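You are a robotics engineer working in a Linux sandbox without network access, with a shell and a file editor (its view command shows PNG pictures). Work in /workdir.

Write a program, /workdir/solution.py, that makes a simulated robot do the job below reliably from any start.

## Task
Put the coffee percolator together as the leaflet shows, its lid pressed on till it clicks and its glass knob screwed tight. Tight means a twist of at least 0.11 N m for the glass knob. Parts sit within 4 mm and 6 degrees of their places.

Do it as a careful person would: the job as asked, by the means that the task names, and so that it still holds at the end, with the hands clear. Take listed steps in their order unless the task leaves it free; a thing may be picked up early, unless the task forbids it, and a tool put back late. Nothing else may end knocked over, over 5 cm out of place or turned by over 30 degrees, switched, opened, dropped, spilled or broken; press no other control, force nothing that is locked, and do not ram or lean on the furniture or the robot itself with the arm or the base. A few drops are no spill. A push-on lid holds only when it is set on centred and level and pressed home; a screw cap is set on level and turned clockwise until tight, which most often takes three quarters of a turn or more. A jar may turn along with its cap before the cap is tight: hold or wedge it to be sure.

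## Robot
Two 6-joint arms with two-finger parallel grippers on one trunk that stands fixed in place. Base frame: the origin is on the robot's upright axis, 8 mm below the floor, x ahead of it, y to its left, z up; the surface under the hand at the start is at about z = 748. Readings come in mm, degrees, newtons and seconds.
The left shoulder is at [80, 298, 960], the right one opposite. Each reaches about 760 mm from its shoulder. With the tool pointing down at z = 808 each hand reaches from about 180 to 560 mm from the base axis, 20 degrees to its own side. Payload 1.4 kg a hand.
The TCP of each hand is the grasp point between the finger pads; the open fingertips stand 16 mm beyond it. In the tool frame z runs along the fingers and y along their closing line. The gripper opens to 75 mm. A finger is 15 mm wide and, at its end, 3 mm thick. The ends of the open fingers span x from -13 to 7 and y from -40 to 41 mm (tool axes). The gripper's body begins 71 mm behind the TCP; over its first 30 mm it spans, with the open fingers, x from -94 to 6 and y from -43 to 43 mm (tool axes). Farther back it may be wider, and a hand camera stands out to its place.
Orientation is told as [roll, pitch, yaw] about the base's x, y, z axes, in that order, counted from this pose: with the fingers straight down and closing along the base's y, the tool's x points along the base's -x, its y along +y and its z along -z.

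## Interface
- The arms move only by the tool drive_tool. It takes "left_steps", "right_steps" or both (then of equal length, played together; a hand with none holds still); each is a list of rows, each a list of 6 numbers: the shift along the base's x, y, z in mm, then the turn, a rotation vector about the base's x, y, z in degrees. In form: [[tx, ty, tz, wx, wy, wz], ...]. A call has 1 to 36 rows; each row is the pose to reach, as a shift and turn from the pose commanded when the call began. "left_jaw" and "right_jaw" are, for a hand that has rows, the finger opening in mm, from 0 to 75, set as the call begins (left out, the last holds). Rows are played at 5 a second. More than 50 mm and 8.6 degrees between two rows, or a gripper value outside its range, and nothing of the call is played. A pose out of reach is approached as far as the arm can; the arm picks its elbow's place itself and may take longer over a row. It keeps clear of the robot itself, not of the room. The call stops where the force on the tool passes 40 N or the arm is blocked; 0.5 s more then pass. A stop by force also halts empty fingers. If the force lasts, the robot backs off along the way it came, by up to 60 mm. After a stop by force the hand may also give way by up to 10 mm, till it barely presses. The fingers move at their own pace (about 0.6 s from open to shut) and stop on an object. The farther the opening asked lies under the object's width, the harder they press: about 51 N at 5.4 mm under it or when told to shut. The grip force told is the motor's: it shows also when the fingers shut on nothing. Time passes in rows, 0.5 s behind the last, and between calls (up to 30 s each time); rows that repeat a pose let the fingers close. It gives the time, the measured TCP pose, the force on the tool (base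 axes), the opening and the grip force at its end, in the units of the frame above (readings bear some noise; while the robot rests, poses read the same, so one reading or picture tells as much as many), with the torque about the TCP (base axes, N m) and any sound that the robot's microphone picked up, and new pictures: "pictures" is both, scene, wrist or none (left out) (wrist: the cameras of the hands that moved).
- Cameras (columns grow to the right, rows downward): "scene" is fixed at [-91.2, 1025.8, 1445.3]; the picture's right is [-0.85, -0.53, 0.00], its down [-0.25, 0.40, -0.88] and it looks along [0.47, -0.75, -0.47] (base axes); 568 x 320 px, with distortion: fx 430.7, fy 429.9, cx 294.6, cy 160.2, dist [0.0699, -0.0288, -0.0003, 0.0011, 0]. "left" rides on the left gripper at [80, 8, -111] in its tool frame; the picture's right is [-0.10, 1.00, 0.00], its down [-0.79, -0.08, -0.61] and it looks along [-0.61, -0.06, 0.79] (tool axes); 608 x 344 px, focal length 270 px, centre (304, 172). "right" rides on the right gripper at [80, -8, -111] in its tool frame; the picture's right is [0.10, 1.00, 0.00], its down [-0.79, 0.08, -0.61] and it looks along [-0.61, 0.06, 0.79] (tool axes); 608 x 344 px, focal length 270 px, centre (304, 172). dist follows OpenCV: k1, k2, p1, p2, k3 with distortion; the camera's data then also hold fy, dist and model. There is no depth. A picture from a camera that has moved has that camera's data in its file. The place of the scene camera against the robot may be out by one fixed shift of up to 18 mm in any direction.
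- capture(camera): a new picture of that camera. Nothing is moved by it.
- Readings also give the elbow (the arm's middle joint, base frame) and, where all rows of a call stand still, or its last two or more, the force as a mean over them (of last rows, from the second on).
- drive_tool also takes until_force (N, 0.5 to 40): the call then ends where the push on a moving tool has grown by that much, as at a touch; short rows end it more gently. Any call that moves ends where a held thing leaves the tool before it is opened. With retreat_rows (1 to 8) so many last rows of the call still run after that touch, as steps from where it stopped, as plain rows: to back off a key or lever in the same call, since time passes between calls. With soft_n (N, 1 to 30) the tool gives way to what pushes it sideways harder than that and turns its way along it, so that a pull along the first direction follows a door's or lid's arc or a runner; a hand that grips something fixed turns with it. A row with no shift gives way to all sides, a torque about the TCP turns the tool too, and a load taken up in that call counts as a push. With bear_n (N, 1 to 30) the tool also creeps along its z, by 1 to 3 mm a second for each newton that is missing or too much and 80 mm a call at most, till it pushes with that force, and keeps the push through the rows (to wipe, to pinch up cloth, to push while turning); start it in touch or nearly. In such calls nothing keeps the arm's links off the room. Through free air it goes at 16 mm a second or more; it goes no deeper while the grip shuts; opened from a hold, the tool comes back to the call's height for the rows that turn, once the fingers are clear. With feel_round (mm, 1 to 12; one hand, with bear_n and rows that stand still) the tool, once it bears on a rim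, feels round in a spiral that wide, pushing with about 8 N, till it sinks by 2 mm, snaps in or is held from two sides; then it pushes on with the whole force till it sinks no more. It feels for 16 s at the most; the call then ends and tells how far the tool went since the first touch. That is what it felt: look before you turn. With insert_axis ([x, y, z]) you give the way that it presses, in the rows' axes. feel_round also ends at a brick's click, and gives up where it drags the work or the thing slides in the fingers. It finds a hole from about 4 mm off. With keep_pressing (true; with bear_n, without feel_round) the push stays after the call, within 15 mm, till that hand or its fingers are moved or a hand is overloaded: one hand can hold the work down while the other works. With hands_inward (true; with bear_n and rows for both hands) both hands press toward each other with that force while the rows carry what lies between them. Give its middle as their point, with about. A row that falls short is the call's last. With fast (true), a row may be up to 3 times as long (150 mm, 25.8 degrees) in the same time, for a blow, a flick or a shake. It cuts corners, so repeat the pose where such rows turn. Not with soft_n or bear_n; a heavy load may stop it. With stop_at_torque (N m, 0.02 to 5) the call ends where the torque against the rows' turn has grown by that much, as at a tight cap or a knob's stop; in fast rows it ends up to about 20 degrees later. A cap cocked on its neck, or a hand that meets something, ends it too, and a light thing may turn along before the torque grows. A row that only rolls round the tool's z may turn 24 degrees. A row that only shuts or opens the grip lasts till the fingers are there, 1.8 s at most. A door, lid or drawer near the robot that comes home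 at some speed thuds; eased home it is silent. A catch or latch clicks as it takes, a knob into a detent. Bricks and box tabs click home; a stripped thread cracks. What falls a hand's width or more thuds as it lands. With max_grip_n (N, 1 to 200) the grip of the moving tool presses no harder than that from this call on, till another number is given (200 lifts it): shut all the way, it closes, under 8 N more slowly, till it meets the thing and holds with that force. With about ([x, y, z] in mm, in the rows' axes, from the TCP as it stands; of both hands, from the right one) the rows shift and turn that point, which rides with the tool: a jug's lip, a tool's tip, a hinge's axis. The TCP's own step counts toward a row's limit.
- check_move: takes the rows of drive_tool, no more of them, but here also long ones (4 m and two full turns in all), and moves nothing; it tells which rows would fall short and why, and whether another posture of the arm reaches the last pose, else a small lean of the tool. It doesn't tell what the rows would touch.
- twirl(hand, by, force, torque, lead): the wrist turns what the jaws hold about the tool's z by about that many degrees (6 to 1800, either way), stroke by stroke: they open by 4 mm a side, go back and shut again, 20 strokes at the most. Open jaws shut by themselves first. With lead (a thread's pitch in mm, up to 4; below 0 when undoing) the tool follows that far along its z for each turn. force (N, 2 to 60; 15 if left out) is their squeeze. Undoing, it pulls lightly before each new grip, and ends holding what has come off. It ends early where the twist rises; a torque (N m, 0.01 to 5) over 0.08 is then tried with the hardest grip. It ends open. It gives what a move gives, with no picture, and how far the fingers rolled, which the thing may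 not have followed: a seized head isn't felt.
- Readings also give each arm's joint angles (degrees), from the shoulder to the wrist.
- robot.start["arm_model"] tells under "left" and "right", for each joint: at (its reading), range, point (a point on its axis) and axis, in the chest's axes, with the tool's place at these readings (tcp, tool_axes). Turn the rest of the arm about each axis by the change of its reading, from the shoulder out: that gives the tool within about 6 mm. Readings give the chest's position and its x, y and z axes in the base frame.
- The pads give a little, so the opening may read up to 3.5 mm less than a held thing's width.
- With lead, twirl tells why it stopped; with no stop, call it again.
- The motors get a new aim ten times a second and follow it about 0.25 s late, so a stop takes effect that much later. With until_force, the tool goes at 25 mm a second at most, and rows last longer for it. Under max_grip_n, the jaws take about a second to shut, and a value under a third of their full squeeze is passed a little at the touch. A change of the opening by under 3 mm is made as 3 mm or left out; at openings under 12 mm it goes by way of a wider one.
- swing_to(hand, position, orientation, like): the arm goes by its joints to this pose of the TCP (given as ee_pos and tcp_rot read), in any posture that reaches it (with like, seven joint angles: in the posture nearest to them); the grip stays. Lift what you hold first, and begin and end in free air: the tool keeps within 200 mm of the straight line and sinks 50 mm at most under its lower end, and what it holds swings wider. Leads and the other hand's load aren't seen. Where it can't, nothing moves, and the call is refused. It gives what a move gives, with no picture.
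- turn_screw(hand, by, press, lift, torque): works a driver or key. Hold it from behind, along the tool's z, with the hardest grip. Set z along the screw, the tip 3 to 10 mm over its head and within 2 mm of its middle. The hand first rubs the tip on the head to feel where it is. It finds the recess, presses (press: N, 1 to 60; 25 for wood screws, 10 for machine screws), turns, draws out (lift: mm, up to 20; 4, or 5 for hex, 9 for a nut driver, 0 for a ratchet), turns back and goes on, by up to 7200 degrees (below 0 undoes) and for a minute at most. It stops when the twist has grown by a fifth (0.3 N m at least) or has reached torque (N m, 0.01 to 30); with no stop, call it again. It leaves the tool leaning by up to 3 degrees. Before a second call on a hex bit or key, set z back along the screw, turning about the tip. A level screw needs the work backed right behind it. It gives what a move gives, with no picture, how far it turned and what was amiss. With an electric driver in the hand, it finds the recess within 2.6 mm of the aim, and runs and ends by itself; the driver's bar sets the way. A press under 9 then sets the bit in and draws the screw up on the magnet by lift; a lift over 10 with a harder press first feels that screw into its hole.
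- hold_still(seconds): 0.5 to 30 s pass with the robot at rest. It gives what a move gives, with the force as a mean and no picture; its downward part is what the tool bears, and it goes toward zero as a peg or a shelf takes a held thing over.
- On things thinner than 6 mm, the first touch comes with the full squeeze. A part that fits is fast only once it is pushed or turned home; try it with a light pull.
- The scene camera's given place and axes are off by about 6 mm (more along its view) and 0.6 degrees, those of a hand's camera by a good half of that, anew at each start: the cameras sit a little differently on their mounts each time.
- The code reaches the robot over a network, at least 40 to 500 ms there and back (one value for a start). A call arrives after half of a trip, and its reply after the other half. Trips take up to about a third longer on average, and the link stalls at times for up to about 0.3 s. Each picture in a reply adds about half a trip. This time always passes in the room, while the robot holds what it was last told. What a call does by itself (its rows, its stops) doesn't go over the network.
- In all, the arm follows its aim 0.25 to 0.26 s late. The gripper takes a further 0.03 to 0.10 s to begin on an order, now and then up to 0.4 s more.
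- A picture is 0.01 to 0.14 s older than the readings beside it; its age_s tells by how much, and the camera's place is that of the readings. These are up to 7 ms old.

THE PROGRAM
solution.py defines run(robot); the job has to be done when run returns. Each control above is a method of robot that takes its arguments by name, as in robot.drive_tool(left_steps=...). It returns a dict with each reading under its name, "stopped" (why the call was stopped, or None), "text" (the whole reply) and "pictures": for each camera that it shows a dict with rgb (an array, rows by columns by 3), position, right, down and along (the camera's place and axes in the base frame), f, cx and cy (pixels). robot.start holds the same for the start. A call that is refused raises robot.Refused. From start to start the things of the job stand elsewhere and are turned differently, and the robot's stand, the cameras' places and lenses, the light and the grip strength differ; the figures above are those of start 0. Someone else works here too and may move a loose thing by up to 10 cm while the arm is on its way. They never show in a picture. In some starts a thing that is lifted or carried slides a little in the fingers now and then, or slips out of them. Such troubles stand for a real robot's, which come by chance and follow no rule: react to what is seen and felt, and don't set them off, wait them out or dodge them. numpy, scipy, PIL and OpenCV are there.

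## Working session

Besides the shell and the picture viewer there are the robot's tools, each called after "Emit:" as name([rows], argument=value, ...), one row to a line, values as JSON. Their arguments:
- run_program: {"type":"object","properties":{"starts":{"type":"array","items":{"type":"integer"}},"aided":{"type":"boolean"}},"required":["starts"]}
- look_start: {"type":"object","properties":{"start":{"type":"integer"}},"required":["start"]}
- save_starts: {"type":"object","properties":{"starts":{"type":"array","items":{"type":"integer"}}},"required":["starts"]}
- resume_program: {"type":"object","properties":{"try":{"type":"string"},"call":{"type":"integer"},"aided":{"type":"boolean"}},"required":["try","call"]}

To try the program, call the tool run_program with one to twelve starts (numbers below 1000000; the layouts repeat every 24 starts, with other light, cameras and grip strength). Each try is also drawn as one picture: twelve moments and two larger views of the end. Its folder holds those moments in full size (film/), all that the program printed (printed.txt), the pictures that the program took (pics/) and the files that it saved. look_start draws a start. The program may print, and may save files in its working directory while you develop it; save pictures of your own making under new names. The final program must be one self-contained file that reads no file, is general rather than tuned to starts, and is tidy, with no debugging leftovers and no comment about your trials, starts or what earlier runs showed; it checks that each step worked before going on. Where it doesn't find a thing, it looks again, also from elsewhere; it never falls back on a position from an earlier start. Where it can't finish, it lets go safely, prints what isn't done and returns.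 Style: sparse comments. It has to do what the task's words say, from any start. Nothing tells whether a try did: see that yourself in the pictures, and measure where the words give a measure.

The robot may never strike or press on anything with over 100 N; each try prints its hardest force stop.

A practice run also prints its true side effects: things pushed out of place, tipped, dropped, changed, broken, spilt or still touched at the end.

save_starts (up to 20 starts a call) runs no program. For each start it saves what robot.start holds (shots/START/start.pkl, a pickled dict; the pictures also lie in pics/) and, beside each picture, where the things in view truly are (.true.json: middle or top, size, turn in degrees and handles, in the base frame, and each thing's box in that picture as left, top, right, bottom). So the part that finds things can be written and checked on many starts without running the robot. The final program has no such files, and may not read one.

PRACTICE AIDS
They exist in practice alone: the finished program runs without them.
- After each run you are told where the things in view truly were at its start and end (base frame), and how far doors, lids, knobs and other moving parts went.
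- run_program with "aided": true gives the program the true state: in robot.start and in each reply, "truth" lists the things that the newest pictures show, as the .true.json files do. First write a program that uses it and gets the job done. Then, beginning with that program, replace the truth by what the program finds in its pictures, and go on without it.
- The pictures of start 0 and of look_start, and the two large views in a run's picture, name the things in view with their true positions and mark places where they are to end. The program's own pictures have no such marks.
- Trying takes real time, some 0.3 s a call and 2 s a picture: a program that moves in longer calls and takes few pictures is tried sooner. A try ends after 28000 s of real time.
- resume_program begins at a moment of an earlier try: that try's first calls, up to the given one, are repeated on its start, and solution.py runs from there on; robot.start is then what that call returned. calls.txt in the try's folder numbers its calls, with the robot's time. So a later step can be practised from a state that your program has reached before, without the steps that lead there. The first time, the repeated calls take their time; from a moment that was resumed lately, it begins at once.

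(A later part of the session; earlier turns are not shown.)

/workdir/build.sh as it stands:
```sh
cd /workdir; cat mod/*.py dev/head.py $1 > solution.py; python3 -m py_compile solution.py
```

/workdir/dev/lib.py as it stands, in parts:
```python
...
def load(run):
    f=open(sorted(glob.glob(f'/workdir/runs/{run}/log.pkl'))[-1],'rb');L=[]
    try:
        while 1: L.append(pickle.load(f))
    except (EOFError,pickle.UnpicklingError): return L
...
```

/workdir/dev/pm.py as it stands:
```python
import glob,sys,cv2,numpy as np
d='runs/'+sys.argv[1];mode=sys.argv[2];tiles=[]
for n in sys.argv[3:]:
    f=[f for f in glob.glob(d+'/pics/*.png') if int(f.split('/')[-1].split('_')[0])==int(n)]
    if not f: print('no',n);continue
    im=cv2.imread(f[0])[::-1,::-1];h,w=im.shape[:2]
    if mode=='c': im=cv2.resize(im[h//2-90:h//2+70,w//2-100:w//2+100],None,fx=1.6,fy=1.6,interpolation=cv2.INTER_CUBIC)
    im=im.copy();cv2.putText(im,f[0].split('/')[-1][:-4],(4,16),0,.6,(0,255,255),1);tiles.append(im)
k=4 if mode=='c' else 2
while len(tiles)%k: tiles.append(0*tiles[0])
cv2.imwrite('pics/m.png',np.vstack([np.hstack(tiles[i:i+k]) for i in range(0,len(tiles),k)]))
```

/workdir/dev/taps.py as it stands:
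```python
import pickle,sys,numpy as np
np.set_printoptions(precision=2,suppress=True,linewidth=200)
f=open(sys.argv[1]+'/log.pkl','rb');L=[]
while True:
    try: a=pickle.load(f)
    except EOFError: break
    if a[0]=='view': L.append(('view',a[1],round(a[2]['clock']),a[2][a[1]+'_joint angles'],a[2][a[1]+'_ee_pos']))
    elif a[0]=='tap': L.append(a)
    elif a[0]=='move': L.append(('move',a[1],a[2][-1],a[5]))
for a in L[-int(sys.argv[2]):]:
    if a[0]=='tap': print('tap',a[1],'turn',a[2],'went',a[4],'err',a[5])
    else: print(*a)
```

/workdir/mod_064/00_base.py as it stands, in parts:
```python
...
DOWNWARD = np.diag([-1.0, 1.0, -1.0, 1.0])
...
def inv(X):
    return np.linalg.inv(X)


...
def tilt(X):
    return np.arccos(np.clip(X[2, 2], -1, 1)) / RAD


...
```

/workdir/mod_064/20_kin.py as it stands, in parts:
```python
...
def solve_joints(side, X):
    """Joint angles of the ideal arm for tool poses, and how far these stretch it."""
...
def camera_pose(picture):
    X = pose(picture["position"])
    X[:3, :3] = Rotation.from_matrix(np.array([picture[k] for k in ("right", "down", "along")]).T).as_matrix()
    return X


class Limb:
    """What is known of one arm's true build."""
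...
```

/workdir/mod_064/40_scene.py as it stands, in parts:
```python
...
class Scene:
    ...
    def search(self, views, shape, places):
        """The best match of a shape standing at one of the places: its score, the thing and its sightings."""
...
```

View /workdir/pics/m.png

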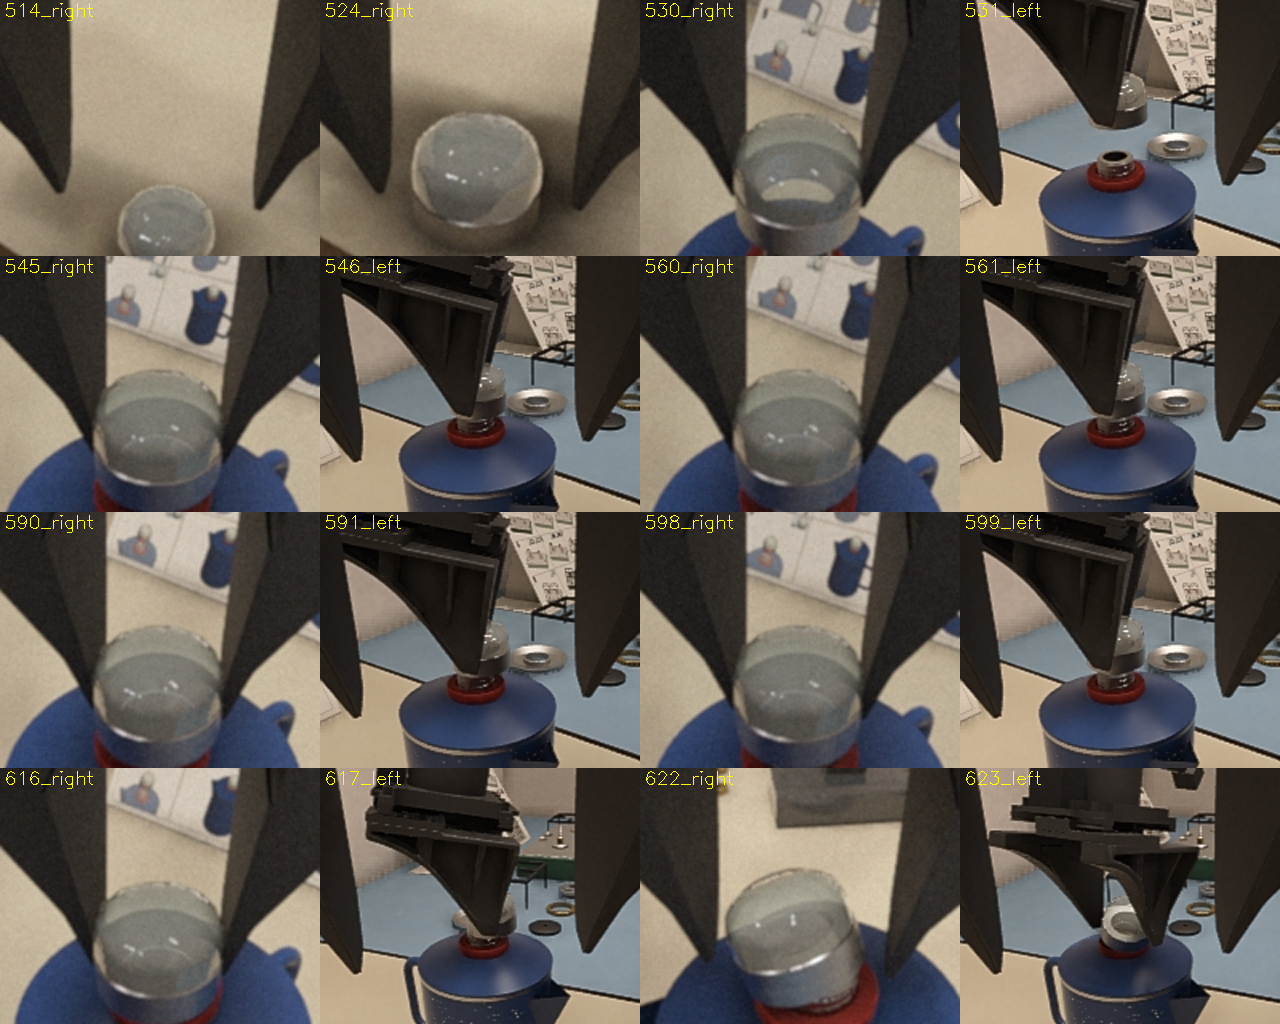

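```bash
cd /workdir && sh build.sh && ls runs/066_start528/pics/*.png | sed 's/.*\///;s/_.*//' | sort -n | awk '$1>330' | tr '\n' ' '; cat mod/40*
```

```text
332 336 337 341 342 344 345 351 352 354 358 373 376 378 380 382 384 386 388 390 392 394 397 401 402 406 409 412 425 427 429 431 433 436 438 440 442 444 446 448 451 454 456 458 460 462 464 466 468 470 472 475 477 481 482 486 489 491 493 495 497 499 501 503 505 507 509 514 515 519 521 523 525 527 529 531 533 535 537 540 542 546 547 # ---------------------------------------------------------------- the table and what is on it

AREA_LOW, AREA_HIGH = np.array([140, -620]), np.array([940, 620])
CELL = 5
HANDLE = np.array([(70, 0, 119), (85, 0, 119), (100, 0, 105), (100, 0, 90), (100, 0, 75), (100, 0, 60), (85, 0, 42), (70, 0, 42)])
SPOUT = np.array([(-62, 0, 130), (-68, 0, 136), (-60, 5, 136), (-60, -5, 136)])
POSTS = {POT: [(0, 60, 152), (75, 13, 128), (97, 13, 128), (-66, 17, 143)], STEM: [(0, 34, 10), (0, 12, 160)],
         LID: [(0, 57, 15), (0, 35, 22), (0, 13, 39)], PLATE: [(0, 46, 3), (0, 11, 15)]}
IMPOSSIBLE = 1000


class Scene:
    def __init__(self, arms):
        self.arms = arms
        self.table = 742.0
        self.things = {}
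        self.sightings = []
        self.handle = 0.0
        self.crown_top = POT_HEIGHT
        self.bare = np.zeros((AREA_HIGH - AREA_LOW) // CELL, bool)
        self.room = np.zeros(self.bare.shape)

    def others(self, shape):
        return [thing for thing in self.things.values() if thing.shape is not shape]

    def places(self, step):
        return grid(*(np.arange(low, high, step) for low, high in zip(AREA_LOW, AREA_HIGH)), [self.table])

    def refine(self, doubts=(20, 20)):
        for doubt in doubts:
            self.table = adjust(self.sightings, self.table, self.arms, doubt=doubt)

    def spot_alone(self, view, shape):
        """Finds a coloured part in a single view whose place is only roughly known."""
        places = likely_places([view], shape, self.places(5))
        for place in peaks(places, likeness([view], shape, places), 1, 0):
            ray = place + shape.height / 2 * UP - view.X[:3, 3]
            places = place + grid(span(12, 2), span(12, 2), span(0.12, 0.03)) @ np.array([(1, 0, 0), (0, 1, 0), ray])
            scores = likeness([view], shape, places)
            thing = Thing(shape, pose(places[scores.argmax()]), (30, 30, 20, 3, 3, 1), False)
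            found = fit([view], [thing], self.table, sigmas=(4, 3, 2, 2, 1.5, 1, 0.8), slack=0.01)
            if scores.max() > 0.2 and quality(found, thing) > 0.5 and found[0].share > 0.6:
                return found
        return []

    def calibrate(self, views):
        """Finds the arms' errors from the coloured parts, seen from several places."""
        self.sightings = []
        for shape in (POT, LID, FILTER, RING):
            found = [s for view in views for s in self.spot_alone(view, shape)]
            groups = [[s for s in found if norm(s.thing.foot - lead.thing.foot) < 50] for lead in found]
            group = max(groups, key=len, default=[])
            if len(group) > 1:
                thing = Thing(shape, pose(np.mean([s.thing.foot for s in group], 0)))
                for s in group:
                    s.thing = thing
                self.sightings += group
        self.refine((1e5, 1e3, 100, 20, 20))
        for view in views:
            view.update()

    def search(self, views, shape, places):
        """The best match of a shape standing at one of the places: its score, the thing and its sightings."""
        others = self.others(shape)
        for other in others:
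            if other.on_table:
                places = places[norm((places - other.foot)[:, :2], axis=1) > shape.radius + other.shape.radius - 8]
        places = likely_places(views, shape, places)
        best = (0, None)
        for place in peaks(places, likeness(views, shape, places, others), 3, 15):
            close = place + grid(span(3, 1), span(3, 1), [0])
            scores = likeness(views, shape, close, others)
            if scores.max() > best[0]:
                best = scores.max(), close[scores.argmax()]
        if best[1] is None:
            return 0, None, []
        thing = Thing(shape, pose(best[1]))
        return best[0], thing, fit(views, [thing], self.table, others, (2, 1.5, 1, 0.8), slack=1.0)

    def find(self, views, shape):
        """Looks for a standing part all over the table, and notes where it is."""
        score, thing, found = self.search(views, shape, self.places(3))
        say('  find', shape.name, score, thing and thing.foot, thing and quality(found, thing))  # DEV
        if score <= (0.1 if shape is SPRING else 0.22):
            return []
        self.things[shape] = thing
        return found

    def find_fallen(self, views, shape, to_beat):
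        """Looks for a part lying on its side where the table was bare, and notes it if its edges fit better than this."""
        others, places = self.others(shape), self.places(CELL)
        middles = places + Thing(shape, shape.leaning(shape.rests[0])).middle
        new, seen = np.zeros((2, len(places)))
        for view in views:
            watched = view.without(others) & (self.room_at(view.on_plane(self.table)) > 2 * CELL)
            at = view.index(view.pixels(middles))
            new += watched[at] * np.sqrt(cv2.blur(np.float32(watched & (view.layers[TABLE] < 80)), (15, 15))[at])
            seen += watched[at]
        slack = (3, 8, 5 + shape.height / 6, 15, 1.5, 1)
        for place in peaks(places, new / (seen + 2), 3, 50):
            near = [view for view in views if view.clear[view.index(view.pixels(place))]]
            things = [Thing(shape, pose(place, turn * UP) @ shape.leaning(lean), slack, False, shape.height / 2)
                      for lean in shape.rests for turn in range(0, 360, 30)]
            for k in np.argsort([seek(near, thing, others) for thing in things if near])[-3:]:
                match = quality(fit(near, [things[k]], self.table, others, slack=0.01), things[k])
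                say('  fallen?', shape.name, match, to_beat, things[k].middle.round(), round(bearing(things[k].X[:3, 2])))  # DEV
                if match > to_beat:
                    self.things[shape], to_beat = things[k], match

    def learn(self, sightings, views):
        self.sightings += [s for s in sightings if s.quality > 0.5 and s.thing.shape not in (SPRING, KNOB)]
        self.refine()
        for view in views:
            view.update()

    def find_handle(self, views):
        angles = np.arange(0, 360, 3)
        pot = self.things[POT]
        spots = np.array([apply(pose(pot.foot, (0, 0, angle)), np.vstack([HANDLE, SPOUT])) for angle in angles])
        scores = np.zeros(len(angles))
        for view in views:
            at = view.index(view.pixels(spots))
            blue = view.layers[BLUE][at] / 127 - view.layers[TABLE][at] / 127 - 0.3
            scores += (blue * view.without(self.things.values())[at]).sum(1)
        self.handle = angles[scores.argmax()]

    def map_table(self, views):
        """Notes where bare table was seen or a part stands, and how far each place is from anything else."""
        places = self.places(CELL)
        bare = self.bare.ravel()
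        for view in views:
            at = view.index(view.pixels(places))
            steep = unit(view.X[:3, 3] - places)[:, 2] > 0.5
            bare |= view.clear[at] & steep & (view.layers[TABLE][at] > 80)
        for thing in self.things.values():
            bare |= norm((places - thing.foot)[:, :2], axis=1) < thing.shape.radius + 9
        closed = cv2.morphologyEx(self.bare.astype("u1"), cv2.MORPH_CLOSE, np.ones((3, 3), "u1"))
        self.room = cv2.distanceTransform(np.pad(closed, 1), cv2.DIST_L2, 5)[1:-1, 1:-1] * CELL

    def room_at(self, points):
        cells = np.clip(np.round((points[..., :2] - AREA_LOW) / CELL).astype(int), 0, np.array(self.room.shape) - 1)
        return self.room[cells[..., 0], cells[..., 1]]

    def posts_of(self, shape, foot, turn=0):
        """A part as upright cylinders: x, y, radius and top."""
        own = POSTS.get(shape, [(0, shape.radius, shape.height + 2)]) + [(0, 25, self.crown_top)] * (shape is POT)
        return np.array([(*(foot + away * direction(self.handle + turn))[:2], r, self.table + z) for away, r, z in own])

    def posts(self, but=()):
        things = [thing for shape, thing in self.things.items() if shape not in but]
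        standing = [self.posts_of(thing.shape, thing.foot) for thing in things if not thing.fallen]
        lying = [(x, y, thing.shape.radius + 2, 2 * z - self.table)
                 for thing in things if thing.fallen for x, y, z in (thing.foot, thing.middle, thing.top)]
        return np.vstack([(0, 0, 90, 1500), *standing, *lying])

    def strangeness(self, points):
        """A cost for points that are low over places which are not bare."""
        return 4 * np.sqrt(((points[:, 2] < self.table + 55) & (self.room_at(points) == 0)).sum())


def gap_to(points, posts):
    aside = np.hypot(points[:, :1] - posts[:, 0], points[:, 1:2] - posts[:, 1]) - posts[:, 2]
    return np.maximum(aside, points[:, 2:] - posts[:, 3]).min()


def nearness(gap):
    return max(14 - gap, 0) ** 2 / 2 + IMPOSSIBLE * (gap < 3)
```

Emit:
run_program(starts=[534,528], aided=true)

```text
start 534: the program ran to its end; ended at 1260 s after 847 calls; force stops 0; side effects: none; picture: runs/067_start534/film.png
truly, at the start (base frame, mm): percolator pot middle [573.0, -56.0, 817.0], turned -19.0 degrees; pump stem middle [678.0, 258.0, 821.0], turned -94.0 degrees; stem spring middle [421.0, 62.0, 752.0], turned -62.0 degrees; coffee basket middle [517.0, 212.0, 762.0], turned -161.0 degrees; mesh filter middle [378.0, 289.0, 759.0], turned 158.0 degrees; spreader plate middle [579.0, -211.0, 749.0], turned -87.0 degrees; seal ring middle [548.0, 88.0, 746.0], turned 54.0 degrees; percolator lid middle [388.0, -205.0, 761.0], turned 4.0 degrees; glass knob middle [316.0, 11.0, 758.0], turned -161.0 degrees; rubber grommet middle [400.0, -476.0, 749.0], turned -90.0 degrees; cover thumb nut middle [382.0, 442.0, 748.0], turned -90.0 degrees; cover thumb nut middle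 [383.0, 517.0, 748.0], turned -90.0 degrees; rubber grommet middle [400.0, -528.0, 749.0], turned -90.0 degrees; burner thumb nut middle [400.0, -585.0, 748.0], turned -90.0 degrees; large burner cap middle [486.0, -466.0, 746.0], turned -90.0 degrees; large flame ring middle [480.0, -555.0, 747.0], turned -90.0 degrees
truly, at the end (base frame, mm): percolator pot middle [450.0, -87.0, 817.0], turned -23.0 degrees; seal ring middle [439.0, -82.0, 908.0], turned 22.0 degrees; percolator lid middle [438.0, -82.0, 903.0], turned 17.0 degrees; glass knob middle [438.0, -82.0, 928.0], turned 39.0 degrees; cover thumb nut middle [382.0, 442.0, 748.0], turned -90.0 degrees; rubber grommet middle [400.0, -476.0, 749.0], turned -90.0 degrees; cover thumb nut middle [383.0, 517.0, 748.0], turned -90.0 degrees; rubber grommet middle [400.0, -528.0, 749.0], turned -90.0 degrees; large burner cap middle [486.0, -466.0, 746.0], turned -90.0 degrees; panel cover middle [557.0, 386.0, 774.0], turned 0.0 degrees; burner thumb nut middle [400.0, -585.0, 748.0], turned -90.0 degrees; large flame ring middle [480.0, -555.0, 747.0], turned -90.0 degrees; drip bowl middle [611.0, -462.0, 748.0], turned -90.0 degrees; large burner head middle [479.0, -643.0, 753.0], turned -90.0 degrees; fuse panel middle [553.0, 606.0, 793.0], turned -90.0 degrees
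Setback: stopped in row 6 (right hand): the held thing left the tool; the commanded pose is now the measured one
The percolator is assembled.

start 528: the program ran to its end; ended at 671 s after 433 calls; force stops 0; side effects: none; picture: runs/067_start528/film.png
truly, at the start (base frame, mm): percolator pot middle [516.0, 197.0, 816.0], turned 87.0 degrees; pump stem middle [650.0, 265.0, 820.0], turned -135.0 degrees; stem spring middle [445.0, 356.0, 751.0], turned 36.0 degrees; coffee basket middle [665.0, -7.0, 761.0], turned 87.0 degrees; mesh filter middle [353.0, 350.0, 758.0], turned -1.0 degrees; spreader plate middle [641.0, -140.0, 748.0], turned 65.0 degrees; seal ring middle [449.0, -15.0, 745.0], turned -97.0 degrees; percolator lid middle [466.0, -188.0, 760.0], turned 129.0 degrees; glass knob middle [376.0, -59.0, 757.0], turned -144.0 degrees; rubber grommet middle [449.0, -403.0, 748.0], turned -86.0 degrees; rubber grommet middle [453.0, -455.0, 748.0], turned -86.0 degrees; burner thumb nut middle [458.0, -512.0, 747.0], turned -86.0 degrees; large burner cap middle [533.0, -386.0, 745.0], turned -86.0 degrees; cover thumb nut middle [356.0, 511.0, 747.0], turned -86.0 degrees; large flame ring middle [535.0, -475.0, 746.0], turned -86.0 degrees; panel cover middle [535.0, 469.0, 773.0], turned 4.0 degrees
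truly, at the end (base frame, mm): percolator pot middle [378.0, 102.0, 816.0], turned 80.0 degrees; seal ring middle [376.0, 89.0, 907.0], turned -103.0 degrees; percolator lid middle [376.0, 89.0, 902.0], turned 136.0 degrees; glass knob middle [376.0, 89.0, 927.0], turned -130.0 degrees; rubber grommet middle [449.0, -403.0, 748.0], turned -86.0 degrees; rubber grommet middle [453.0, -455.0, 748.0], turned -86.0 degrees; burner thumb nut middle [458.0, -512.0, 747.0], turned -86.0 degrees; panel cover middle [535.0, 469.0, 773.0], turned 4.0 degrees; large burner cap middle [533.0, -386.0, 745.0], turned -86.0 degrees; large flame ring middle [535.0, -475.0, 746.0], turned -86.0 degrees; large burner head middle [542.0, -563.0, 752.0], turned -86.0 degrees
The percolator is assembled.
```

```bash
cd /workdir && grep -v "find \|fallen?\|twist" runs/067_start534/log.txt | cut -c1-150 | awk '/== ck [0-9]+ plate/{f=1} f' | head -40; python3 dev/taps.py runs/067_start534 3000 > /tmp/t.txt; grep -c "tap right" /tmp/t.txt; grep -c "tap left" /tmp/t.txt; awk '/^tap right/{n++; b=b"\n"$0; next} {if(n>=12 && k<3){print b; print $0; k++}; n=0; b=""}' /tmp/t.txt | cut -c1-170
```

```text
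== ck 232 plate 346.0
plate right cost 0.0 pitch 24.0 h 5 t 346.0
#69 pick [(0.56, 300)] [ 1.77 -1.51  3.56] [ 24.82   4.26 -43.43]
#70 pick [(0.56, 300), (0.65, 304)] [ 2.02 -1.7   3.84] [ 0.9  -0.34  1.09]
 grip 20.7 34.3
== ck 242 over pot 365.1
#71#72 held plat [ -4.1  -0.6 184.8] t0.7 [(0.76, 174), (0.71, 265), (0.77, 292), (0.8, 132)] T[ -4.1  -0.2 185. ] t1 T[-1.1  0.8  4. ] t0
#73#74 held plat [ -0.8   1.1 166.4] t0.4 [(0.76, 241), (0.71, 265), (0.78, 275), (0.79, 128)] T[ -1.1   0.8 166. ] t1 T[-1.1  0.8  4. ] t0
#75#76 held plat [ -2.6   0.1 152.7] t1.4 [(0.77, 361), (0.79, 264), (0.76, 301), (0.81, 125)] T[ -2.1   0.8 152. ] t1 T[-1.1  0.8  4. ] t0
== ck 255 settle 376.4
#77#78 seat plat [ -1.8   1.  130.9] t0.4 [(0.79, 219), (0.83, 89)] T[ -2.1   0.8 130. ] t0 
== ck 261 lid 384.1
lid right cost 0.23 pitch 24.0 h 22 t 384.1
#79 pick [(0.79, 243)] [ 2.48 -1.03  1.44] [ 28.48   0.58 -49.34]
#80 pick [(0.79, 243), (0.77, 244)] [ 2.73 -1.07  1.23] [0.65 0.18 0.55]
 grip 24.9 34.2
== ck 271 over pot 407.2
#81#82 held lid [  0.4  -1.6 189.4] t0.1 [(0.83, 59), (0.8, 203), (0.75, 296), (0.76, 153)] T[ -0.1  -1.2 190. ] t0 
#83#84 held lid [  1.4   2.5 160.1] t5.2 [(0.65, 123), (0.8, 203), (0.78, 250), (0.8, 145)] T[ -0.1   1.8 155. ] t5 
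#85#86 held lid [  3.1   1.8 160.4] t5.4 [(0.68, 117), (0.79, 203), (0.75, 252), (0.81, 143)] T[  0.9   0.8 155. ] t5 
 press 10 [0.9, 0.1, 8.8] 
 press 16 [0.5, 0.9, 13.8] 
  ! 296 heard: snap
 press 22 [0.7, -0.7, 19.2] snap
== ck 299 settle 437.4
#87#88 seat lid [  1.3   2.2 143.2] t0.1 [(0.73, 204), (0.62, 143)] T[ -0.1  -0.2 142. ] t0 
== ck 304 seal ring 443.1
seal ring left cost 1.0 pitch 30.0 h 4 t 443.1
#89 pick [(0.88, 177)] [1.88 1.76 2.08] [ 28.03  -7.66 -45.52]
#90 pick [(0.85, 177), (0.73, 200)] [1.18 1.09 2.49] [-0.74 -1.98  1.55]
#91 pick [(0.88, 177), (0.79, 205)] [1.82 1.85 2.21] [ 1.04  0.75 -0.03]
 grip 6.3 13.1
== ck 321 over pot 472.7
#92#93 held seal [ -0.5  -2.7 209.2] t0.7 [(0.79, 201), (0.71, 174), (0.71, 333), (0.55, 100)] T[ -0.1  -3.2 209. ] t1 
#94#95 held seal [ -1.   -0.5 184.1] t0.7 [(0.82, 181), (0.71, 177), (0.73, 288), (0.51, 101)] T[ -1.1  -0.2 184. ] t2 
#96#97 held seal [  0.   -0.4 185.8] t0.4 [(0.83, 159), (0.72, 177), (0.72, 298), (0.53, 100)] T[ -0.1  -0.2 186. ] t1 
#98#99 held seal [ -1.    0.6 176.1] t5.1 [(0.83, 238), (0.74, 157), (0.71, 304), (0.54, 92)] T[ -1.1  -0.2 175. ] t5 
== ck 346 settle 494.1
#100#101 seat seal [ -0.9   0.4 162.5] t0.2 [(0.68, 141), (0.78, 64)] T[ -1.1  -0.2 162. ] t0 
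== ck 353 knob 507.9
27
191
```

```bash
cd /workdir && awk '/^tap /{n++; b=b"\n"$0; next} {if(n>=11 && k<3){print p b; print $0; k++}; n=0; b=""; p=$0}' /tmp/t.txt | cut -c1-170; grep -v "find \|fallen?\|twist" runs/067_start534/log.txt | cut -c1-150 | awk '/== ck [0-9]+ knob/{f=1} f' | head -44
```

```text
view right 169 [10.0, -24.0, 0.0, 132.1, 37.1, 68.6, -26.3] [314.7, -211.7, 965.7]
tap left turn [ 0.    0.07  0.   -0.12 -0.31 -0.28] went [0.   0.   0.   0.32 0.02 0.22] err [ 0.89  0.15 -0.12  0.96  0.86 -0.01]
tap left turn [ 0.    0.06  0.    0.19 -0.09  0.12] went [-0.    0.32  0.    0.14  0.03  0.15] err [-0.28  0.89 -0.49  1.24  1.   -0.26]
tap left turn [ 0.   -0.33  0.   -0.07 -0.18 -0.14] went [ 0.    0.12 -0.    0.27  0.24  0.09] err [ 0.77 -0.17  3.35  0.73  0.66 -0.11]
tap left turn [ 0.    0.   -0.46  0.63  0.   -0.28] went [ 0.    0.    0.24  0.52 -0.    0.32] err [-0.71  0.33  1.79  0.92  1.06 -0.31]
tap left turn [ 0.    0.    0.   -0.11  0.    0.  ] went [ 0.   -0.    0.    0.02  0.    0.  ] err [ 0.22 -0.51  1.35  0.8   0.75 -0.61]
tap left turn [ 0.    0.    0.   -0.12  0.21  0.37] went [ 0.    0.   -0.    0.32  0.1   0.45] err [ 0.12 -0.61  1.45  0.8   0.75 -0.61]
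tap left turn [0.   0.   0.   0.3  0.33 0.25] went [-0.    0.    0.    0.47  0.31  0.22] err [-1.52  0.38  0.6   0.99  1.12 -0.21]
tap left turn [ 0.   -0.13  0.   -0.15 -0.2  -0.2 ] went [-0.    0.15  0.    0.38  0.16  0.29] err [ 0.89 -0.27  1.66  0.73  0.65  0.19]
tap left turn [ 0.    0.    0.    0.11 -0.2  -0.13] went [-0.    0.   -0.    0.16  0.26  0.09] err [ 0.05  0.68  0.49  1.03  0.93 -0.11]
tap left turn [ 0.    0.    0.    0.11  0.   -0.21] went [-0.    0.    0.   -0.02 -0.    0.39] err [-0.48  0.2   0.68  0.84  1.   -0.31]
tap left turn [ 0.    0.    0.    0.12 -0.19 -0.08] went [-0.   -0.    0.   -0.04  0.31  0.02] err [ 0.05  0.75  0.77  0.95  0.88 -0.61]
view left 181 [46.2, 39.9, 0.0, 62.8, 45.3, 89.6, -1.5] [427.7, -83.7, 940.0]
move left [-44.16  39.1  -28.43 -42.93   2.12   3.82] [-44.19  39.58 -29.08 -42.73   2.41   3.98]
tap left turn [ 0.   -0.15  0.    0.28  0.    1.17] went [-0.   -0.   -0.    0.44 -0.    1.15] err [-0.24  1.76  0.72  0.1  -0.15  0.32]
tap left turn [ 0.   -0.14  0.   -0.11 -0.16  0.  ] went [ 0.    0.4   0.    0.67  0.1  -0.  ] err [ 0.81 -0.02  1.29 -0.6   0.    1.36]
tap left turn [0.   0.19 0.   0.42 0.   0.  ] went [ 0.    0.05  0.    0.08  0.   -0.  ] err [-1.39  1.36 -2.33 -0.02  0.72  1.26]
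tap left turn [ 0.    0.    0.    0.21  0.   -0.19] went [-0.   -0.   -0.    0.06 -0.    0.22] err [-0.7   0.49 -0.77 -0.19  0.46  1.21]
tap left turn [0.   0.09 0.   0.15 0.   0.49] went [-0.    0.04  0.    0.63 -0.    0.37] err [-0.23  0.93 -1.09 -0.14  0.4   1.06]
tap left turn [ 0.    0.    0.   -0.48 -0.29  0.  ] went [-0.   -0.    0.    0.31  0.37  0.  ] err [ 2.2  -0.82  0.43 -0.78  0.07  1.46]
tap left turn [ 0.    0.    0.   -0.31 -0.14  0.  ] went [ 0.    0.   -0.    0.51 -0.11  0.  ] err [ 1.32 -0.62  0.23 -0.85  0.46  1.36]
tap left turn [ 0.    0.    0.    0.35  0.   -0.17] went [-0.   -0.    0.    0.43 -0.    0.23] err [-1.12  0.98 -0.84 -0.39  0.84  1.36]
tap left turn [ 0.    0.    0.   -0.16  0.    0.  ] went [ 0.    0.   -0.    0.13 -0.    0.  ] err [ 0.59 -0.4   0.19 -0.67  0.4   1.16]
tap left turn [ 0.    0.    0.    0.11  0.   -0.39] went [ 0.    0.   -0.    0.02  0.    0.34] err [-0.49  0.05 -0.28 -0.57  0.59  1.11]
tap left turn [ 0.    0.    0.    0.13  0.   -0.66] went [-0.   -0.    0.    0.39 -0.    0.8 ] err [-0.71 -0.11 -0.36 -0.4   0.41  0.76]
tap left turn [ 0.    0.    0.   -0.27 -0.19  0.  ] went [-0.   -0.    0.    0.28  0.21 -0.  ] err [ 1.3  -0.41  0.2  -0.43 -0.15  0.12]
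view left 488 [44.3, 39.2, 0.0, 61.2, 47.5, 88.2, -3.9] [436.9, -71.3, 952.0]
move left [-51.98  44.24   6.   -46.98 -11.9   71.56] [-52.33  43.97   5.87 -46.48 -11.74  71.58]
tap left turn [ 0.42  0.9   0.   -0.85  0.    0.  ] went [ 0.15  0.04  0.    0.8   0.   -0.  ] err [ 1.98  1.84 -6.07  0.02 -0.19  0.35]
tap left turn [ 0.27  0.77  0.   -0.21  0.    0.  ] went [-0.01  0.11 -0.    0.26 -0.    0.  ] err [ 0.06  2.82 -4.83  0.51  0.18  0.18]
tap left turn [ 0.27  0.69  0.    0.    0.   -0.42] went [ 0.03 -0.01  0.    0.    0.    0.28] err [-0.68  3.54 -4.19  0.62  0.34  0.23]
tap left turn [0.24 0.67 0.   0.   0.   0.13] went [-0.01 -0.   -0.    0.   -0.    0.09] err [-0.33  3.02 -4.11  0.62  0.35 -0.07]
tap left turn [ 0.25  0.69  0.    0.    0.   -0.04] went [ 0.01  0.09 -0.    0.    0.    0.19] err [-0.45  3.23 -4.2   0.62  0.35  0.03]
tap left turn [ 0.26  0.68  0.    0.    0.   -0.17] went [ 0.07 -0.02  0.   -0.    0.    0.09] err [-0.51  3.32 -4.11  0.62  0.36 -0.17]
tap left turn [0.2  0.67 0.   0.2  0.   0.  ] went [ 0.04  0.03 -0.    0.04 -0.    0.  ] err [-1.09  3.54 -3.96  0.81  0.47 -0.33]
tap left turn [0.15 0.69 0.   0.26 0.   0.  ] went [-0.03  0.2  -0.    0.35  0.   -0.  ] err [-1.49  3.54 -4.05  0.81  0.47 -0.33]
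tap left turn [ 0.22  0.73  0.    0.35  0.   -0.29] went [ 0.03  0.18 -0.    0.07 -0.    0.44] err [-1.77  4.43 -4.27  0.76  0.39 -0.35]
tap left turn [ 0.19  0.75  0.    0.59  0.   -0.24] went [ 0.07  0.04 -0.    0.16  0.    0.26] err [-2.52  5.13 -4.25  0.86  0.57 -0.8 ]
tap left turn [ 0.14  0.73  0.    0.48  0.   -0.06] went [-0.03  0.03 -0.    0.01  0.    0.03] err [-2.24  4.4  -4.18  0.81  0.5  -1.13]
tap left turn [ 0.17  0.72  0.    0.5   0.   -0.06] went [ 0.08  0.11 -0.    0.28 -0.    0.15] err [-2.14  4.6  -4.08  0.81  0.5  -1.13]
view left 724 [52.1, 44.6, 0.0, 95.6, 41.2, 102.1, -71.5] [358.6, 39.3, 771.1]
== ck 353 knob 507.9
knob right cost 8.66 pitch 15.0 h 3.5 t 507.9
#102 pick [(0.6, 136)] [3.52 1.36 1.34] [ 18.19   6.92 -50.58]
#103 pick [(0.6, 136), (0.63, 191)] [3.69 1.41 1.14] [ 0.22  0.31 -0.19]
 grip 39.3 20.5
  !stopped 363 stopped in row 6 (right hand): the held thing left the tool; the commanded pose is now the measured one
  ! 363 heard: thud
SETBACK stopped in row 6 (right hand): the held thing left the tool; the commanded pose is now the measured one
table 740.26 handle 345 ([443.0, -86.0, 817.0], [742.0, 892.0], 'yaw', -14.0, 'tilt', 0)
== ck 395 knob 575.6
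#104#105 seat seal [ -0.1   0.2 161.4] t0.3 [(0.7, 44), (0.77, 16)] T[ -1.1   0.8 162. ] t0 
stand up knob [1000, 199, 189, 3030, 3024] ([328.0, 68.0, 758.0], [742.0, 773.0], 'yaw', 137.0, 'tilt', 180)
knob left cost 10.17 pitch 15.0 h 7 t 598.1
#106 pick [(0.77, 210)] [-0.6  -0.93  1.16] [  1.43 -46.89 -31.92]
#107 pick [(0.78, 209), (0.8, 237)] [-0.52 -1.31  1.  ] [ 0.96 -1.08 -0.02]
 grip 39.3 21.8
 stand 179.13 [357.92  63.31 775.21] -28.45 3
table 740.26 handle 348 ([443.0, -86.0, 817.0], [742.0, 892.0], 'yaw', -14.0, 'tilt', 0)
stand up knob [1000, 91, 212, 105] ([353.0, 47.0, 763.0], [733.0, 792.0], 'yaw', -34.0, 'tilt', 93)
knob left cost 24.0 pitch 15.0 h 7 t 680.7
#108 pick [(0.74, 217)] [0.25 3.98 1.09] [  8.62  17.46 -50.87]
#109 pick [(0.67, 232)] [-0.92  2.56  0.24] [-6.79  6.34 -3.38]
#110 pick [(0.67, 233), (0.68, 265)] [-0.84  2.4   0.17] [0.96 1.7  1.83]
#111 pick [(0.66, 232), (0.67, 262)] [-0.85  2.2   0.11] [ 1.01 -0.89  0.26]
 grip 39.3 20.8
 stand 66.29 [350.08  56.3  762.01] -167.0 3
table 740.26 handle 351 ([452.0, -90.0, 817.0], [742.0, 892.0], 'yaw', -11.0, 'tilt', 0)
knob left cost 1.0 pitch 30.0 h 3.5 t 803.8
#112 pick [(0.66, 134)] [1.86 0.32 0.87] [ 22.21 -17.07 -47.06]
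#113 pick [(0.66, 132), (0.68, 185)] [2.34 0.34 0.53] [ 0.21  0.11 -0.14]
 grip 39.6 22.9
== ck 522 over pot 827.3
#114#115 held knob [ -9.4   3.8 212. ] t0.6 [(0.79, 211), (0.72, 110), (0.7, 329), (0.63, 61)] T[ -8.9   3.5 212. ] t1 
#116#117 held knob [ -1.2  -2.2 186.3] t2.4 [(0.85, 146), (0.73, 114), (0.72, 298), (0.51, 54)] T[ -0.9  -1.5 186. ] t1 
#118#119 held knob [  0.7   0.6 184.4] t1.8 [(0.82, 147), (0.78, 114), (0.72, 295), (0.5, 54)] T[  1.1   1.5 185. ] t0 
#120#121 held knob [  1.1  -0.4 186.4] t1.5 [(0.82, 147), (0.76, 114), (0.73, 304), (0.45, 54)] T[  1.1   0.5 187. ] t1 
#122#123 held knob [ -0.2  -0.2 184.2] t1.5 [(0.81, 148), (0.81, 116), (0.72, 290), (0.48, 54)] T[  0.1   0.5 184. ] t1 
#124#125 held knob [  0.2  -0.  178.1] t0.3 [(0.83, 160), (0.73, 117), (0.77, 246), (0.64, 44)] T[  0.1  -0.5 179. ] t0 
#126#127 seat knob [  1.5  -0.9 176.4] t0.6 [(0.81, 192), (0.63, 20)] T[  0.1   0.5 178. ] t0 
#128#129 seat knob [  1.1  -0.8 176.2] t0.3 [(0.79, 190), (0.61, 29)] T[  0.1   0.5 178. ] t0 
#130#131 seat knob [  1.1  -0.8 175.8] t0.3 [(0.83, 190), (0.71, 32)] T[  0.1   0.5 178. ] t0 
#132#133 seat knob [  0.9  -0.7 175.7] t0.3 [(0.81, 191), (0.61, 27)] T[  0.1   0.5 177. ] t0 
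#134#135 seat knob [  1.   -0.7 175.2] t0.1 [(0.78, 185), (0.61, 38)] T[  1.1   0.5 177. ] t0 
#136#137 seat knob [  1.2  -0.8 174.8] t0.3 [(0.82, 185), (0.57, 31)] T[  1.1   0.5 177. ] t0 
```

```bash
cd /workdir && cat runs/066_start534/pics/545_right.json; cat > dev/jq.py <<'E'
from dev.lib import *
import json
d='runs/'+sys.argv[1]
st=pickle.load(open('/workdir/shots/0/start.pkl','rb'))
for n in sys.argv[2:]:
    f=glob.glob(d+'/pics/%03d_*.json'%int(n))[0];h='left' if 'left' in f else 'right'
    j=json.load(open(f));X=camera_pose(j)@inv(Limb(h,st).mount)
    q,s=solve_joints(1 if h=='left' else -1,X);print(n,h,X[:3,3].round(1),q.round(1),round(float(s)),'pitch',round(tilt(X@DOWNWARD),1))
E
python3 -m dev.jq 066_start534 315 326 332 340 356 362 376 391 407 432 447 461 530 545 560 575 590 598 616 622 2>&1 | tail -22
```

```text
{"position": [334.5, -136.0, 1029.9], "right": [-0.5176, 0.8556, -0.0069], "down": [0.5074, 0.3134, 0.8028], "along": [0.6889, 0.412, -0.5963], "f": 270.5, "cx": 304.0, "cy": 172.0, "age_s": 0.048}315 right [ 551.5 -214.2  805.1] [ 10.   46.8 -10.2 -59.6   0.8   1.8] 433 pitch 23.1
326 right [ 578.2 -210.4  765.1] [ 10.   55.2 -15.8 -64.4   1.3   2.9] 446 pitch 25.0
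332 right [422.3 -85.3 950. ] [ 30.7  20.1  -1.6 -42.9   0.6   2. ] 411 pitch 24.4
340 right [421.8 -81.8 931.8] [ 31.1  18.    6.4 -52.1   0.4   1.8] 388 pitch 27.8
356 right [421.7 -83.3 930.2] [ 31.   19.1   4.7 -50.1   0.8   2.2] 393 pitch 26.3
362 right [422.8 -82.3 932.5] [ 30.9  18.3   5.6 -51.4   0.8   3.8] 390 pitch 27.4
376 right [421.4 -83.6 929.9] [ 30.8  18.3   6.1 -51.5   0.8   3.8] 389 pitch 27.1
391 right [420.6 -82.1 930.5] [ 30.8  18.4   5.9 -51.3  -0.5   0.9] 389 pitch 27.1
407 right [418.6 -82.9 918.6] [ 31.2  21.2   4.  -48.9   0.6   2.1] 395 pitch 23.7
432 right [422.2 -84.1 970.2] [ 30.8  20.7  -7.1 -37.2   0.8   3. ] 425 pitch 23.7
447 right [422.4 -83.4 941.8] [ 30.6  15.9   7.4 -53.   -0.3   1.5] 385 pitch 29.8
461 right [424.7 -82.2 943.2] [ 30.6  16.1   7.  -53.2  -0.2   1.9] 386 pitch 30.2
530 right [424.8 -82.8 970.8] [ 30.8  30.3 -22.5 -23.    0.9   2.7] 461 pitch 15.2
545 right [426.6 -81.8 946. ] [ 30.4  29.9 -16.2 -29.4   0.2   4.7] 447 pitch 15.7
560 right [426.3 -79.9 947.8] [ 30.8  31.7 -19.5 -26.4   0.1   2.3] 454 pitch 14.2
575 right [424.3 -82.2 945.3] [ 30.6  30.6 -17.2 -28.   -0.2   2.3] 449 pitch 14.6
590 right [424.9 -82.7 945.4] [ 30.6  32.1 -19.7 -25.7   0.    1.9] 455 pitch 13.2
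598 right [426.5 -80.  948.5] [ 30.5  31.4 -19.1 -26.8   0.    4.9] 453 pitch 14.5
616 right [421.3 -82.2 942.6] [ 30.8  32.3 -19.4 -25.3   0.    2.4] 454 pitch 12.3
622 right [419.1 -77.2 936.3] [ 32.2  32.9 -19.1 -23.2  -8.9 -41.1] 453 pitch 12.9
```

```bash
cd /workdir && cat > dev/bias.py <<'E'
from dev.lib import *
import re
for d in sorted(glob.glob('runs/0[4-9]*/log.txt')):
    txt=open(d).read();m=re.search(r'!stopped (\d+) stopped in row \d+ \((\w+) hand\): the held',txt)
    if not m or not os.path.exists(d[:-3]+'pkl'): continue
    run=d.split('/')[1];t0=float([l for l in open(d[:-7]+'calls.txt')][int(m[1])-1].split()[1])
    clock=0;S={}
    f=open(d[:-3]+'pkl','rb')
    while 1:
        try: a=pickle.load(f)
        except Exception: break
        if a[0]=='view': clock=a[2]['clock']
        elif a[0] in('move','tap') and a[1]!=m[2]:
            S.setdefault((clock>t0,a[0]),[]).append(a[5]-a[2][-1] if a[0]=='move' else 0)
    print(run,m[2],'slipped; other arm:',*['%s moves %d bias %s taps %d |'%('after' if k else 'before',len(S.get((k,'move'),[])),np.mean(S.get((k,'move'),[np.zeros(6)]),0).round(1),len(S.get((k,'tap'),[]))) for k in(False,True)])
E
python3 -m dev.bias
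```

```text
040_start19 right slipped; other arm: before moves 22 bias [ 0.   0.1 -0.   0.1  0.1 -0.1] taps 14 | after moves 9 bias [-0.1  0.2 -0.2  0.1  0.  -0.2] taps 0 |
040_start6 left slipped; other arm: before moves 29 bias [ 0.   0.1 -0.1  0.  -0.1  0. ] taps 11 | after moves 38 bias [-0.   0.2 -0.1  0.1  0.   0. ] taps 38 |
048_start0 right slipped; other arm: before moves 11 bias [-0.  -0.1  0.2 -0.1  0.1 -0.1] taps 3 | after moves 15 bias [ 0.   0.  -0.1  0.1  0.1 -0. ] taps 10 |
048_start7 left slipped; other arm: before moves 7 bias [ 0.   0.1 -0.3  0.1  0.  -0. ] taps 0 | after moves 15 bias [ 0.2 -0.  -0.  -0.1 -0.  -0.2] taps 10 |
049_start278 right slipped; other arm: before moves 33 bias [-0.   0.   0.1 -0.1 -0.  -0.1] taps 38 | after moves 12 bias [-0.1 -0.1  0.  -0.2  0.1 -0.1] taps 0 |
049_start282 right slipped; other arm: before moves 40 bias [ 0.   0.  -0.1  0.   0.   0. ] taps 31 | after moves 17 bias [-0.  -0.  -0.1 -0.  -0.5  0. ] taps 0 |
054_start503 left slipped; other arm: before moves 11 bias [-0.   0.  -0.1 -0.  -0.   0. ] taps 8 | after moves 0 bias [0. 0. 0. 0. 0. 0.] taps 0 |
067_start534 right slipped; other arm: before moves 44 bias [ 0.   0.  -0.1  0.   0.1  0. ] taps 68 | after moves 61 bias [-0.   0.  -0.   0.   0.1  0.1] taps 123 |
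```

```bash
cd /workdir && python3 dev/pm.py 066_start534 c 655 656 714 715 729 730 1025 1026 1074 1075 1427 1428 1505 1506 1596 1597; python3 -m dev.jq 066_start534 721 729 754 1025 1093 1101 1379 1438 1444 1465 1485 1505 1526 1547 1569
```

```text
721 right [427.6 -77.9 939.1] [ 31.1  30.5 -15.6 -30.7   0.5   2.6] 446 pitch 15.8
729 right [422.2 -79.7 935.2] [ 30.8  31.7 -16.8 -25.6 -11.4 -41.6] 448 pitch 15.6
754 right [420.3 -77.4 934.2] [ 31.1  30.8 -15.2 -27.1 -11.5 -41.7] 445 pitch 16.2
1025 right [415.5 -80.  931.5] [ 31.2  31.1 -15.1 -25.9 -11.5 -41.9] 445 pitch 15.1
1093 right [419.9 -80.7 929. ] [ 31.   29.2 -11.3 -33.2  -0.2   2.3] 436 pitch 15.3
1101 right [420.4 -85.4 926.3] [ 31.   32.2 -15.6 -25.9  -9.3 -41.9] 446 pitch 13.2
1379 right [406.6 -82.2 923.1] [ 32.5  30.7 -12.6 -26.5  -9.3 -42. ] 439 pitch 12.5
1438 right [419.  -71.7 939. ] [ 32.1  29.9 -14.6 -30.7  -0.1   3.1] 443 pitch 15.5
1444 right [415.8 -71.  933.2] [ 32.6  32.5 -17.7 -24.7 -10.4 -41.4] 450 pitch 14.3
1465 right [413.8 -71.5 935.1] [ 32.8  31.6 -16.7 -25.1 -10.  -41.6] 448 pitch 14.3
1485 right [413.3 -66.9 924.4] [ 33.4  33.4 -17.1 -25.4 -10.  -41.8] 449 pitch 13.5
1505 right [422.  -53.5 929.4] [ 34.   36.1 -22.6 -23.6 -10.6 -41.4] 461 pitch 14.6
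1526 right [422.8 -44.4 929.1] [ 35.   37.9 -25.4 -22.5 -10.5 -41.6] 466 pitch 14.4
1547 right [421.2 -44.8 928.1] [ 35.3  37.9 -25.2 -22.2  -9.9 -41.9] 466 pitch 13.7
1569 right [414.6 -46.5 926. ] [ 35.6  35.8 -21.4 -24.3  -9.8 -41.6] 458 pitch 13.9
```

View /workdir/pics/m.png

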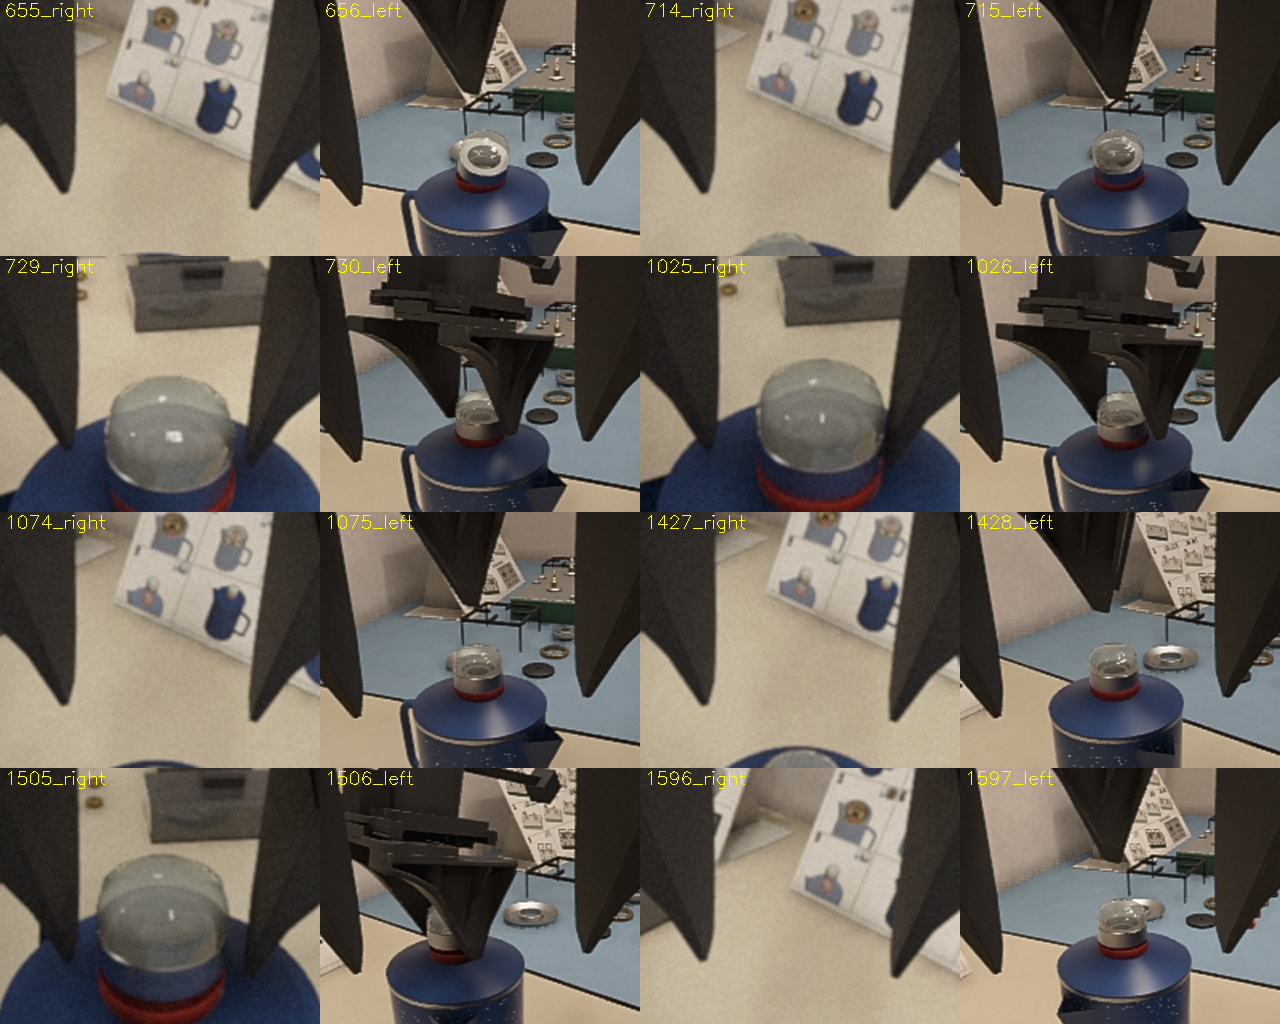

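```bash
cd /workdir && cat > /tmp/z.py <<'E'
import cv2,numpy as np,glob
T=[]
for n in (722,730,755,780,806,832,875,926,976,1026,1075,1132,1227,1332,1380,1428,1445,1466,1486,1506,1527,1548,1570,1597):
    im=cv2.imread('runs/066_start534/pics/%d_left.png'%n)[::-1,::-1].astype(int)
    m=(im[...,2]>1.9*im[...,1])&(im[...,2]>60);m[:130]=0;m[:,:250]=0;m[:,360:]=0;m[260:]=0
    y,x=[int(np.median(a)) for a in np.nonzero(m)]
    t=cv2.resize(im[y-45:y+19,x-32:x+32].astype('u1'),None,fx=3.3,fy=3.3,interpolation=cv2.INTER_CUBIC).copy();cv2.putText(t,str(n),(3,14),0,.5,(0,255,255));T.append(t)
cv2.imwrite('pics/m.png',np.vstack([np.hstack(T[i:i+6]) for i in range(0,24,6)]))
E
python3 /tmp/z.py; grep "twist\|seat knob" runs/067_start534/log.txt | cut -c1-110 | awk 'NR<14 || NR>60'
```

```text
 twist 15 6 [0.04, 0.12, 0.1] [-4.6, 4.3, 5.0]
#126#127 seat knob [  1.5  -0.9 176.4] t0.6 [(0.81, 192), (0.63, 20)] T[  0.1   0.5 178. ] t0 
 twist 15 6 [-0.03, 0.01, 0.07] [2.9, -2.4, 5.8]
 twist 15 6 [0.0, -0.11, 0.05] [-6.3, 4.8, 4.4]
#128#129 seat knob [  1.1  -0.8 176.2] t0.3 [(0.79, 190), (0.61, 29)] T[  0.1   0.5 178. ] t0 
 twist 15 6 [-0.14, -0.03, 0.08] [-3.6, 2.7, 4.5]
 twist 15 6 [-0.04, -0.1, 0.08] [-6.0, 4.7, 4.0]
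#130#131 seat knob [  1.1  -0.8 175.8] t0.3 [(0.83, 190), (0.71, 32)] T[  0.1   0.5 178. ] t0 
 twist 15 6 [-0.03, -0.03, 0.09] [2.2, -3.4, 6.5]
 twist 15 6 [-0.04, -0.13, 0.11] [-6.2, 5.2, 4.7]
#132#133 seat knob [  0.9  -0.7 175.7] t0.3 [(0.81, 191), (0.61, 27)] T[  0.1   0.5 177. ] t0 
 twist 15 6 [-0.14, -0.11, 0.14] [-2.8, 3.5, 1.7]
 twist 15 6 [0.03, 0.03, 0.09] [-5.8, 4.1, 4.8]
 twist 15 6 [0.11, -0.03, 0.08] [-6.3, 4.5, 4.8]
#166#167 seat knob [  1.1  -0.8 170.1] t0.6 [(0.8, 185), (0.52, 25)] T[ -0.3   0.1 172. ] t0 
 twist 15 6 [-0.08, -0.05, 0.09] [-2.9, 2.2, 0.6]
 twist 15 6 [0.03, -0.11, 0.08] [-6.2, 3.8, 4.6]
#168#169 seat knob [  1.   -0.7 169.8] t0.9 [(0.75, 190), (0.52, 26)] T[ -0.3   0.1 171. ] t0 
 twist 15 6 [-0.09, -0.11, 0.07] [0.3, -0.7, 3.0]
 twist 15 6 [0.17, -0.05, 0.07] [-4.6, 2.7, 4.8]
#170#171 seat knob [  0.6  -0.4 170.4] t0.4 [(0.69, 190), (0.65, 26)] T[ -0.3   0.1 171. ] t0 
 twist 15 6 [-0.05, -0.11, 0.1] [-3.8, 3.8, 2.6]
 twist 15 6 [0.08, 0.0, 0.12] [-5.2, 5.0, 5.8]
#172#173 seat knob [  0.7  -0.4 170. ] t0.2 [(0.73, 192), (0.62, 30)] T[ -0.3   0.1 171. ] t0 
 twist 15 6 [-0.08, 0.05, 0.12] [2.8, -2.3, 5.6]
 twist 15 6 [0.15, -0.08, 0.24] [-3.3, 2.5, 7.1]
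#174#175 seat knob [  0.7  -0.5 169.7] t0.4 [(0.72, 188), (0.59, 30)] T[ -0.5   0.5 170. ] t0 
 twist 6 16 [0.01, -0.12, 0.34] [1.2, -2.3, 14.6]
#176#177 seat knob [  1.   -0.6 169.7] t0.5 [(0.69, 190), (0.64, 28)] T[  0.3   0.  170. ] t0 
 twist 6 16 [-0.05, -0.06, 0.34] [1.8, -3.7, 14.0]
#178#179 seat knob [  0.7   0.4 169.7] t0.9 [(0.81, 130), (0.72, 73)] T[  0.2  -0.2 170. ] t0 
numpy/_core/fromnumeric.py:3860: RuntimeWarning: Mean of empty slice.
  return _methods._mean(a, axis=axis, dtype=dtype,
numpy/_core/_methods.py:144: RuntimeWarning: invalid value encountered in scalar divide
  ret = ret.dtype.type(ret / rcount)
Traceback (most recent call last):
  File "/tmp/z.py", line 6, in <module>
    y,x=[int(np.median(a)) for a in np.nonzero(m)]
         ~~~^^^^^^^^^^^^^^
ValueError: cannot convert float NaN to integer
```

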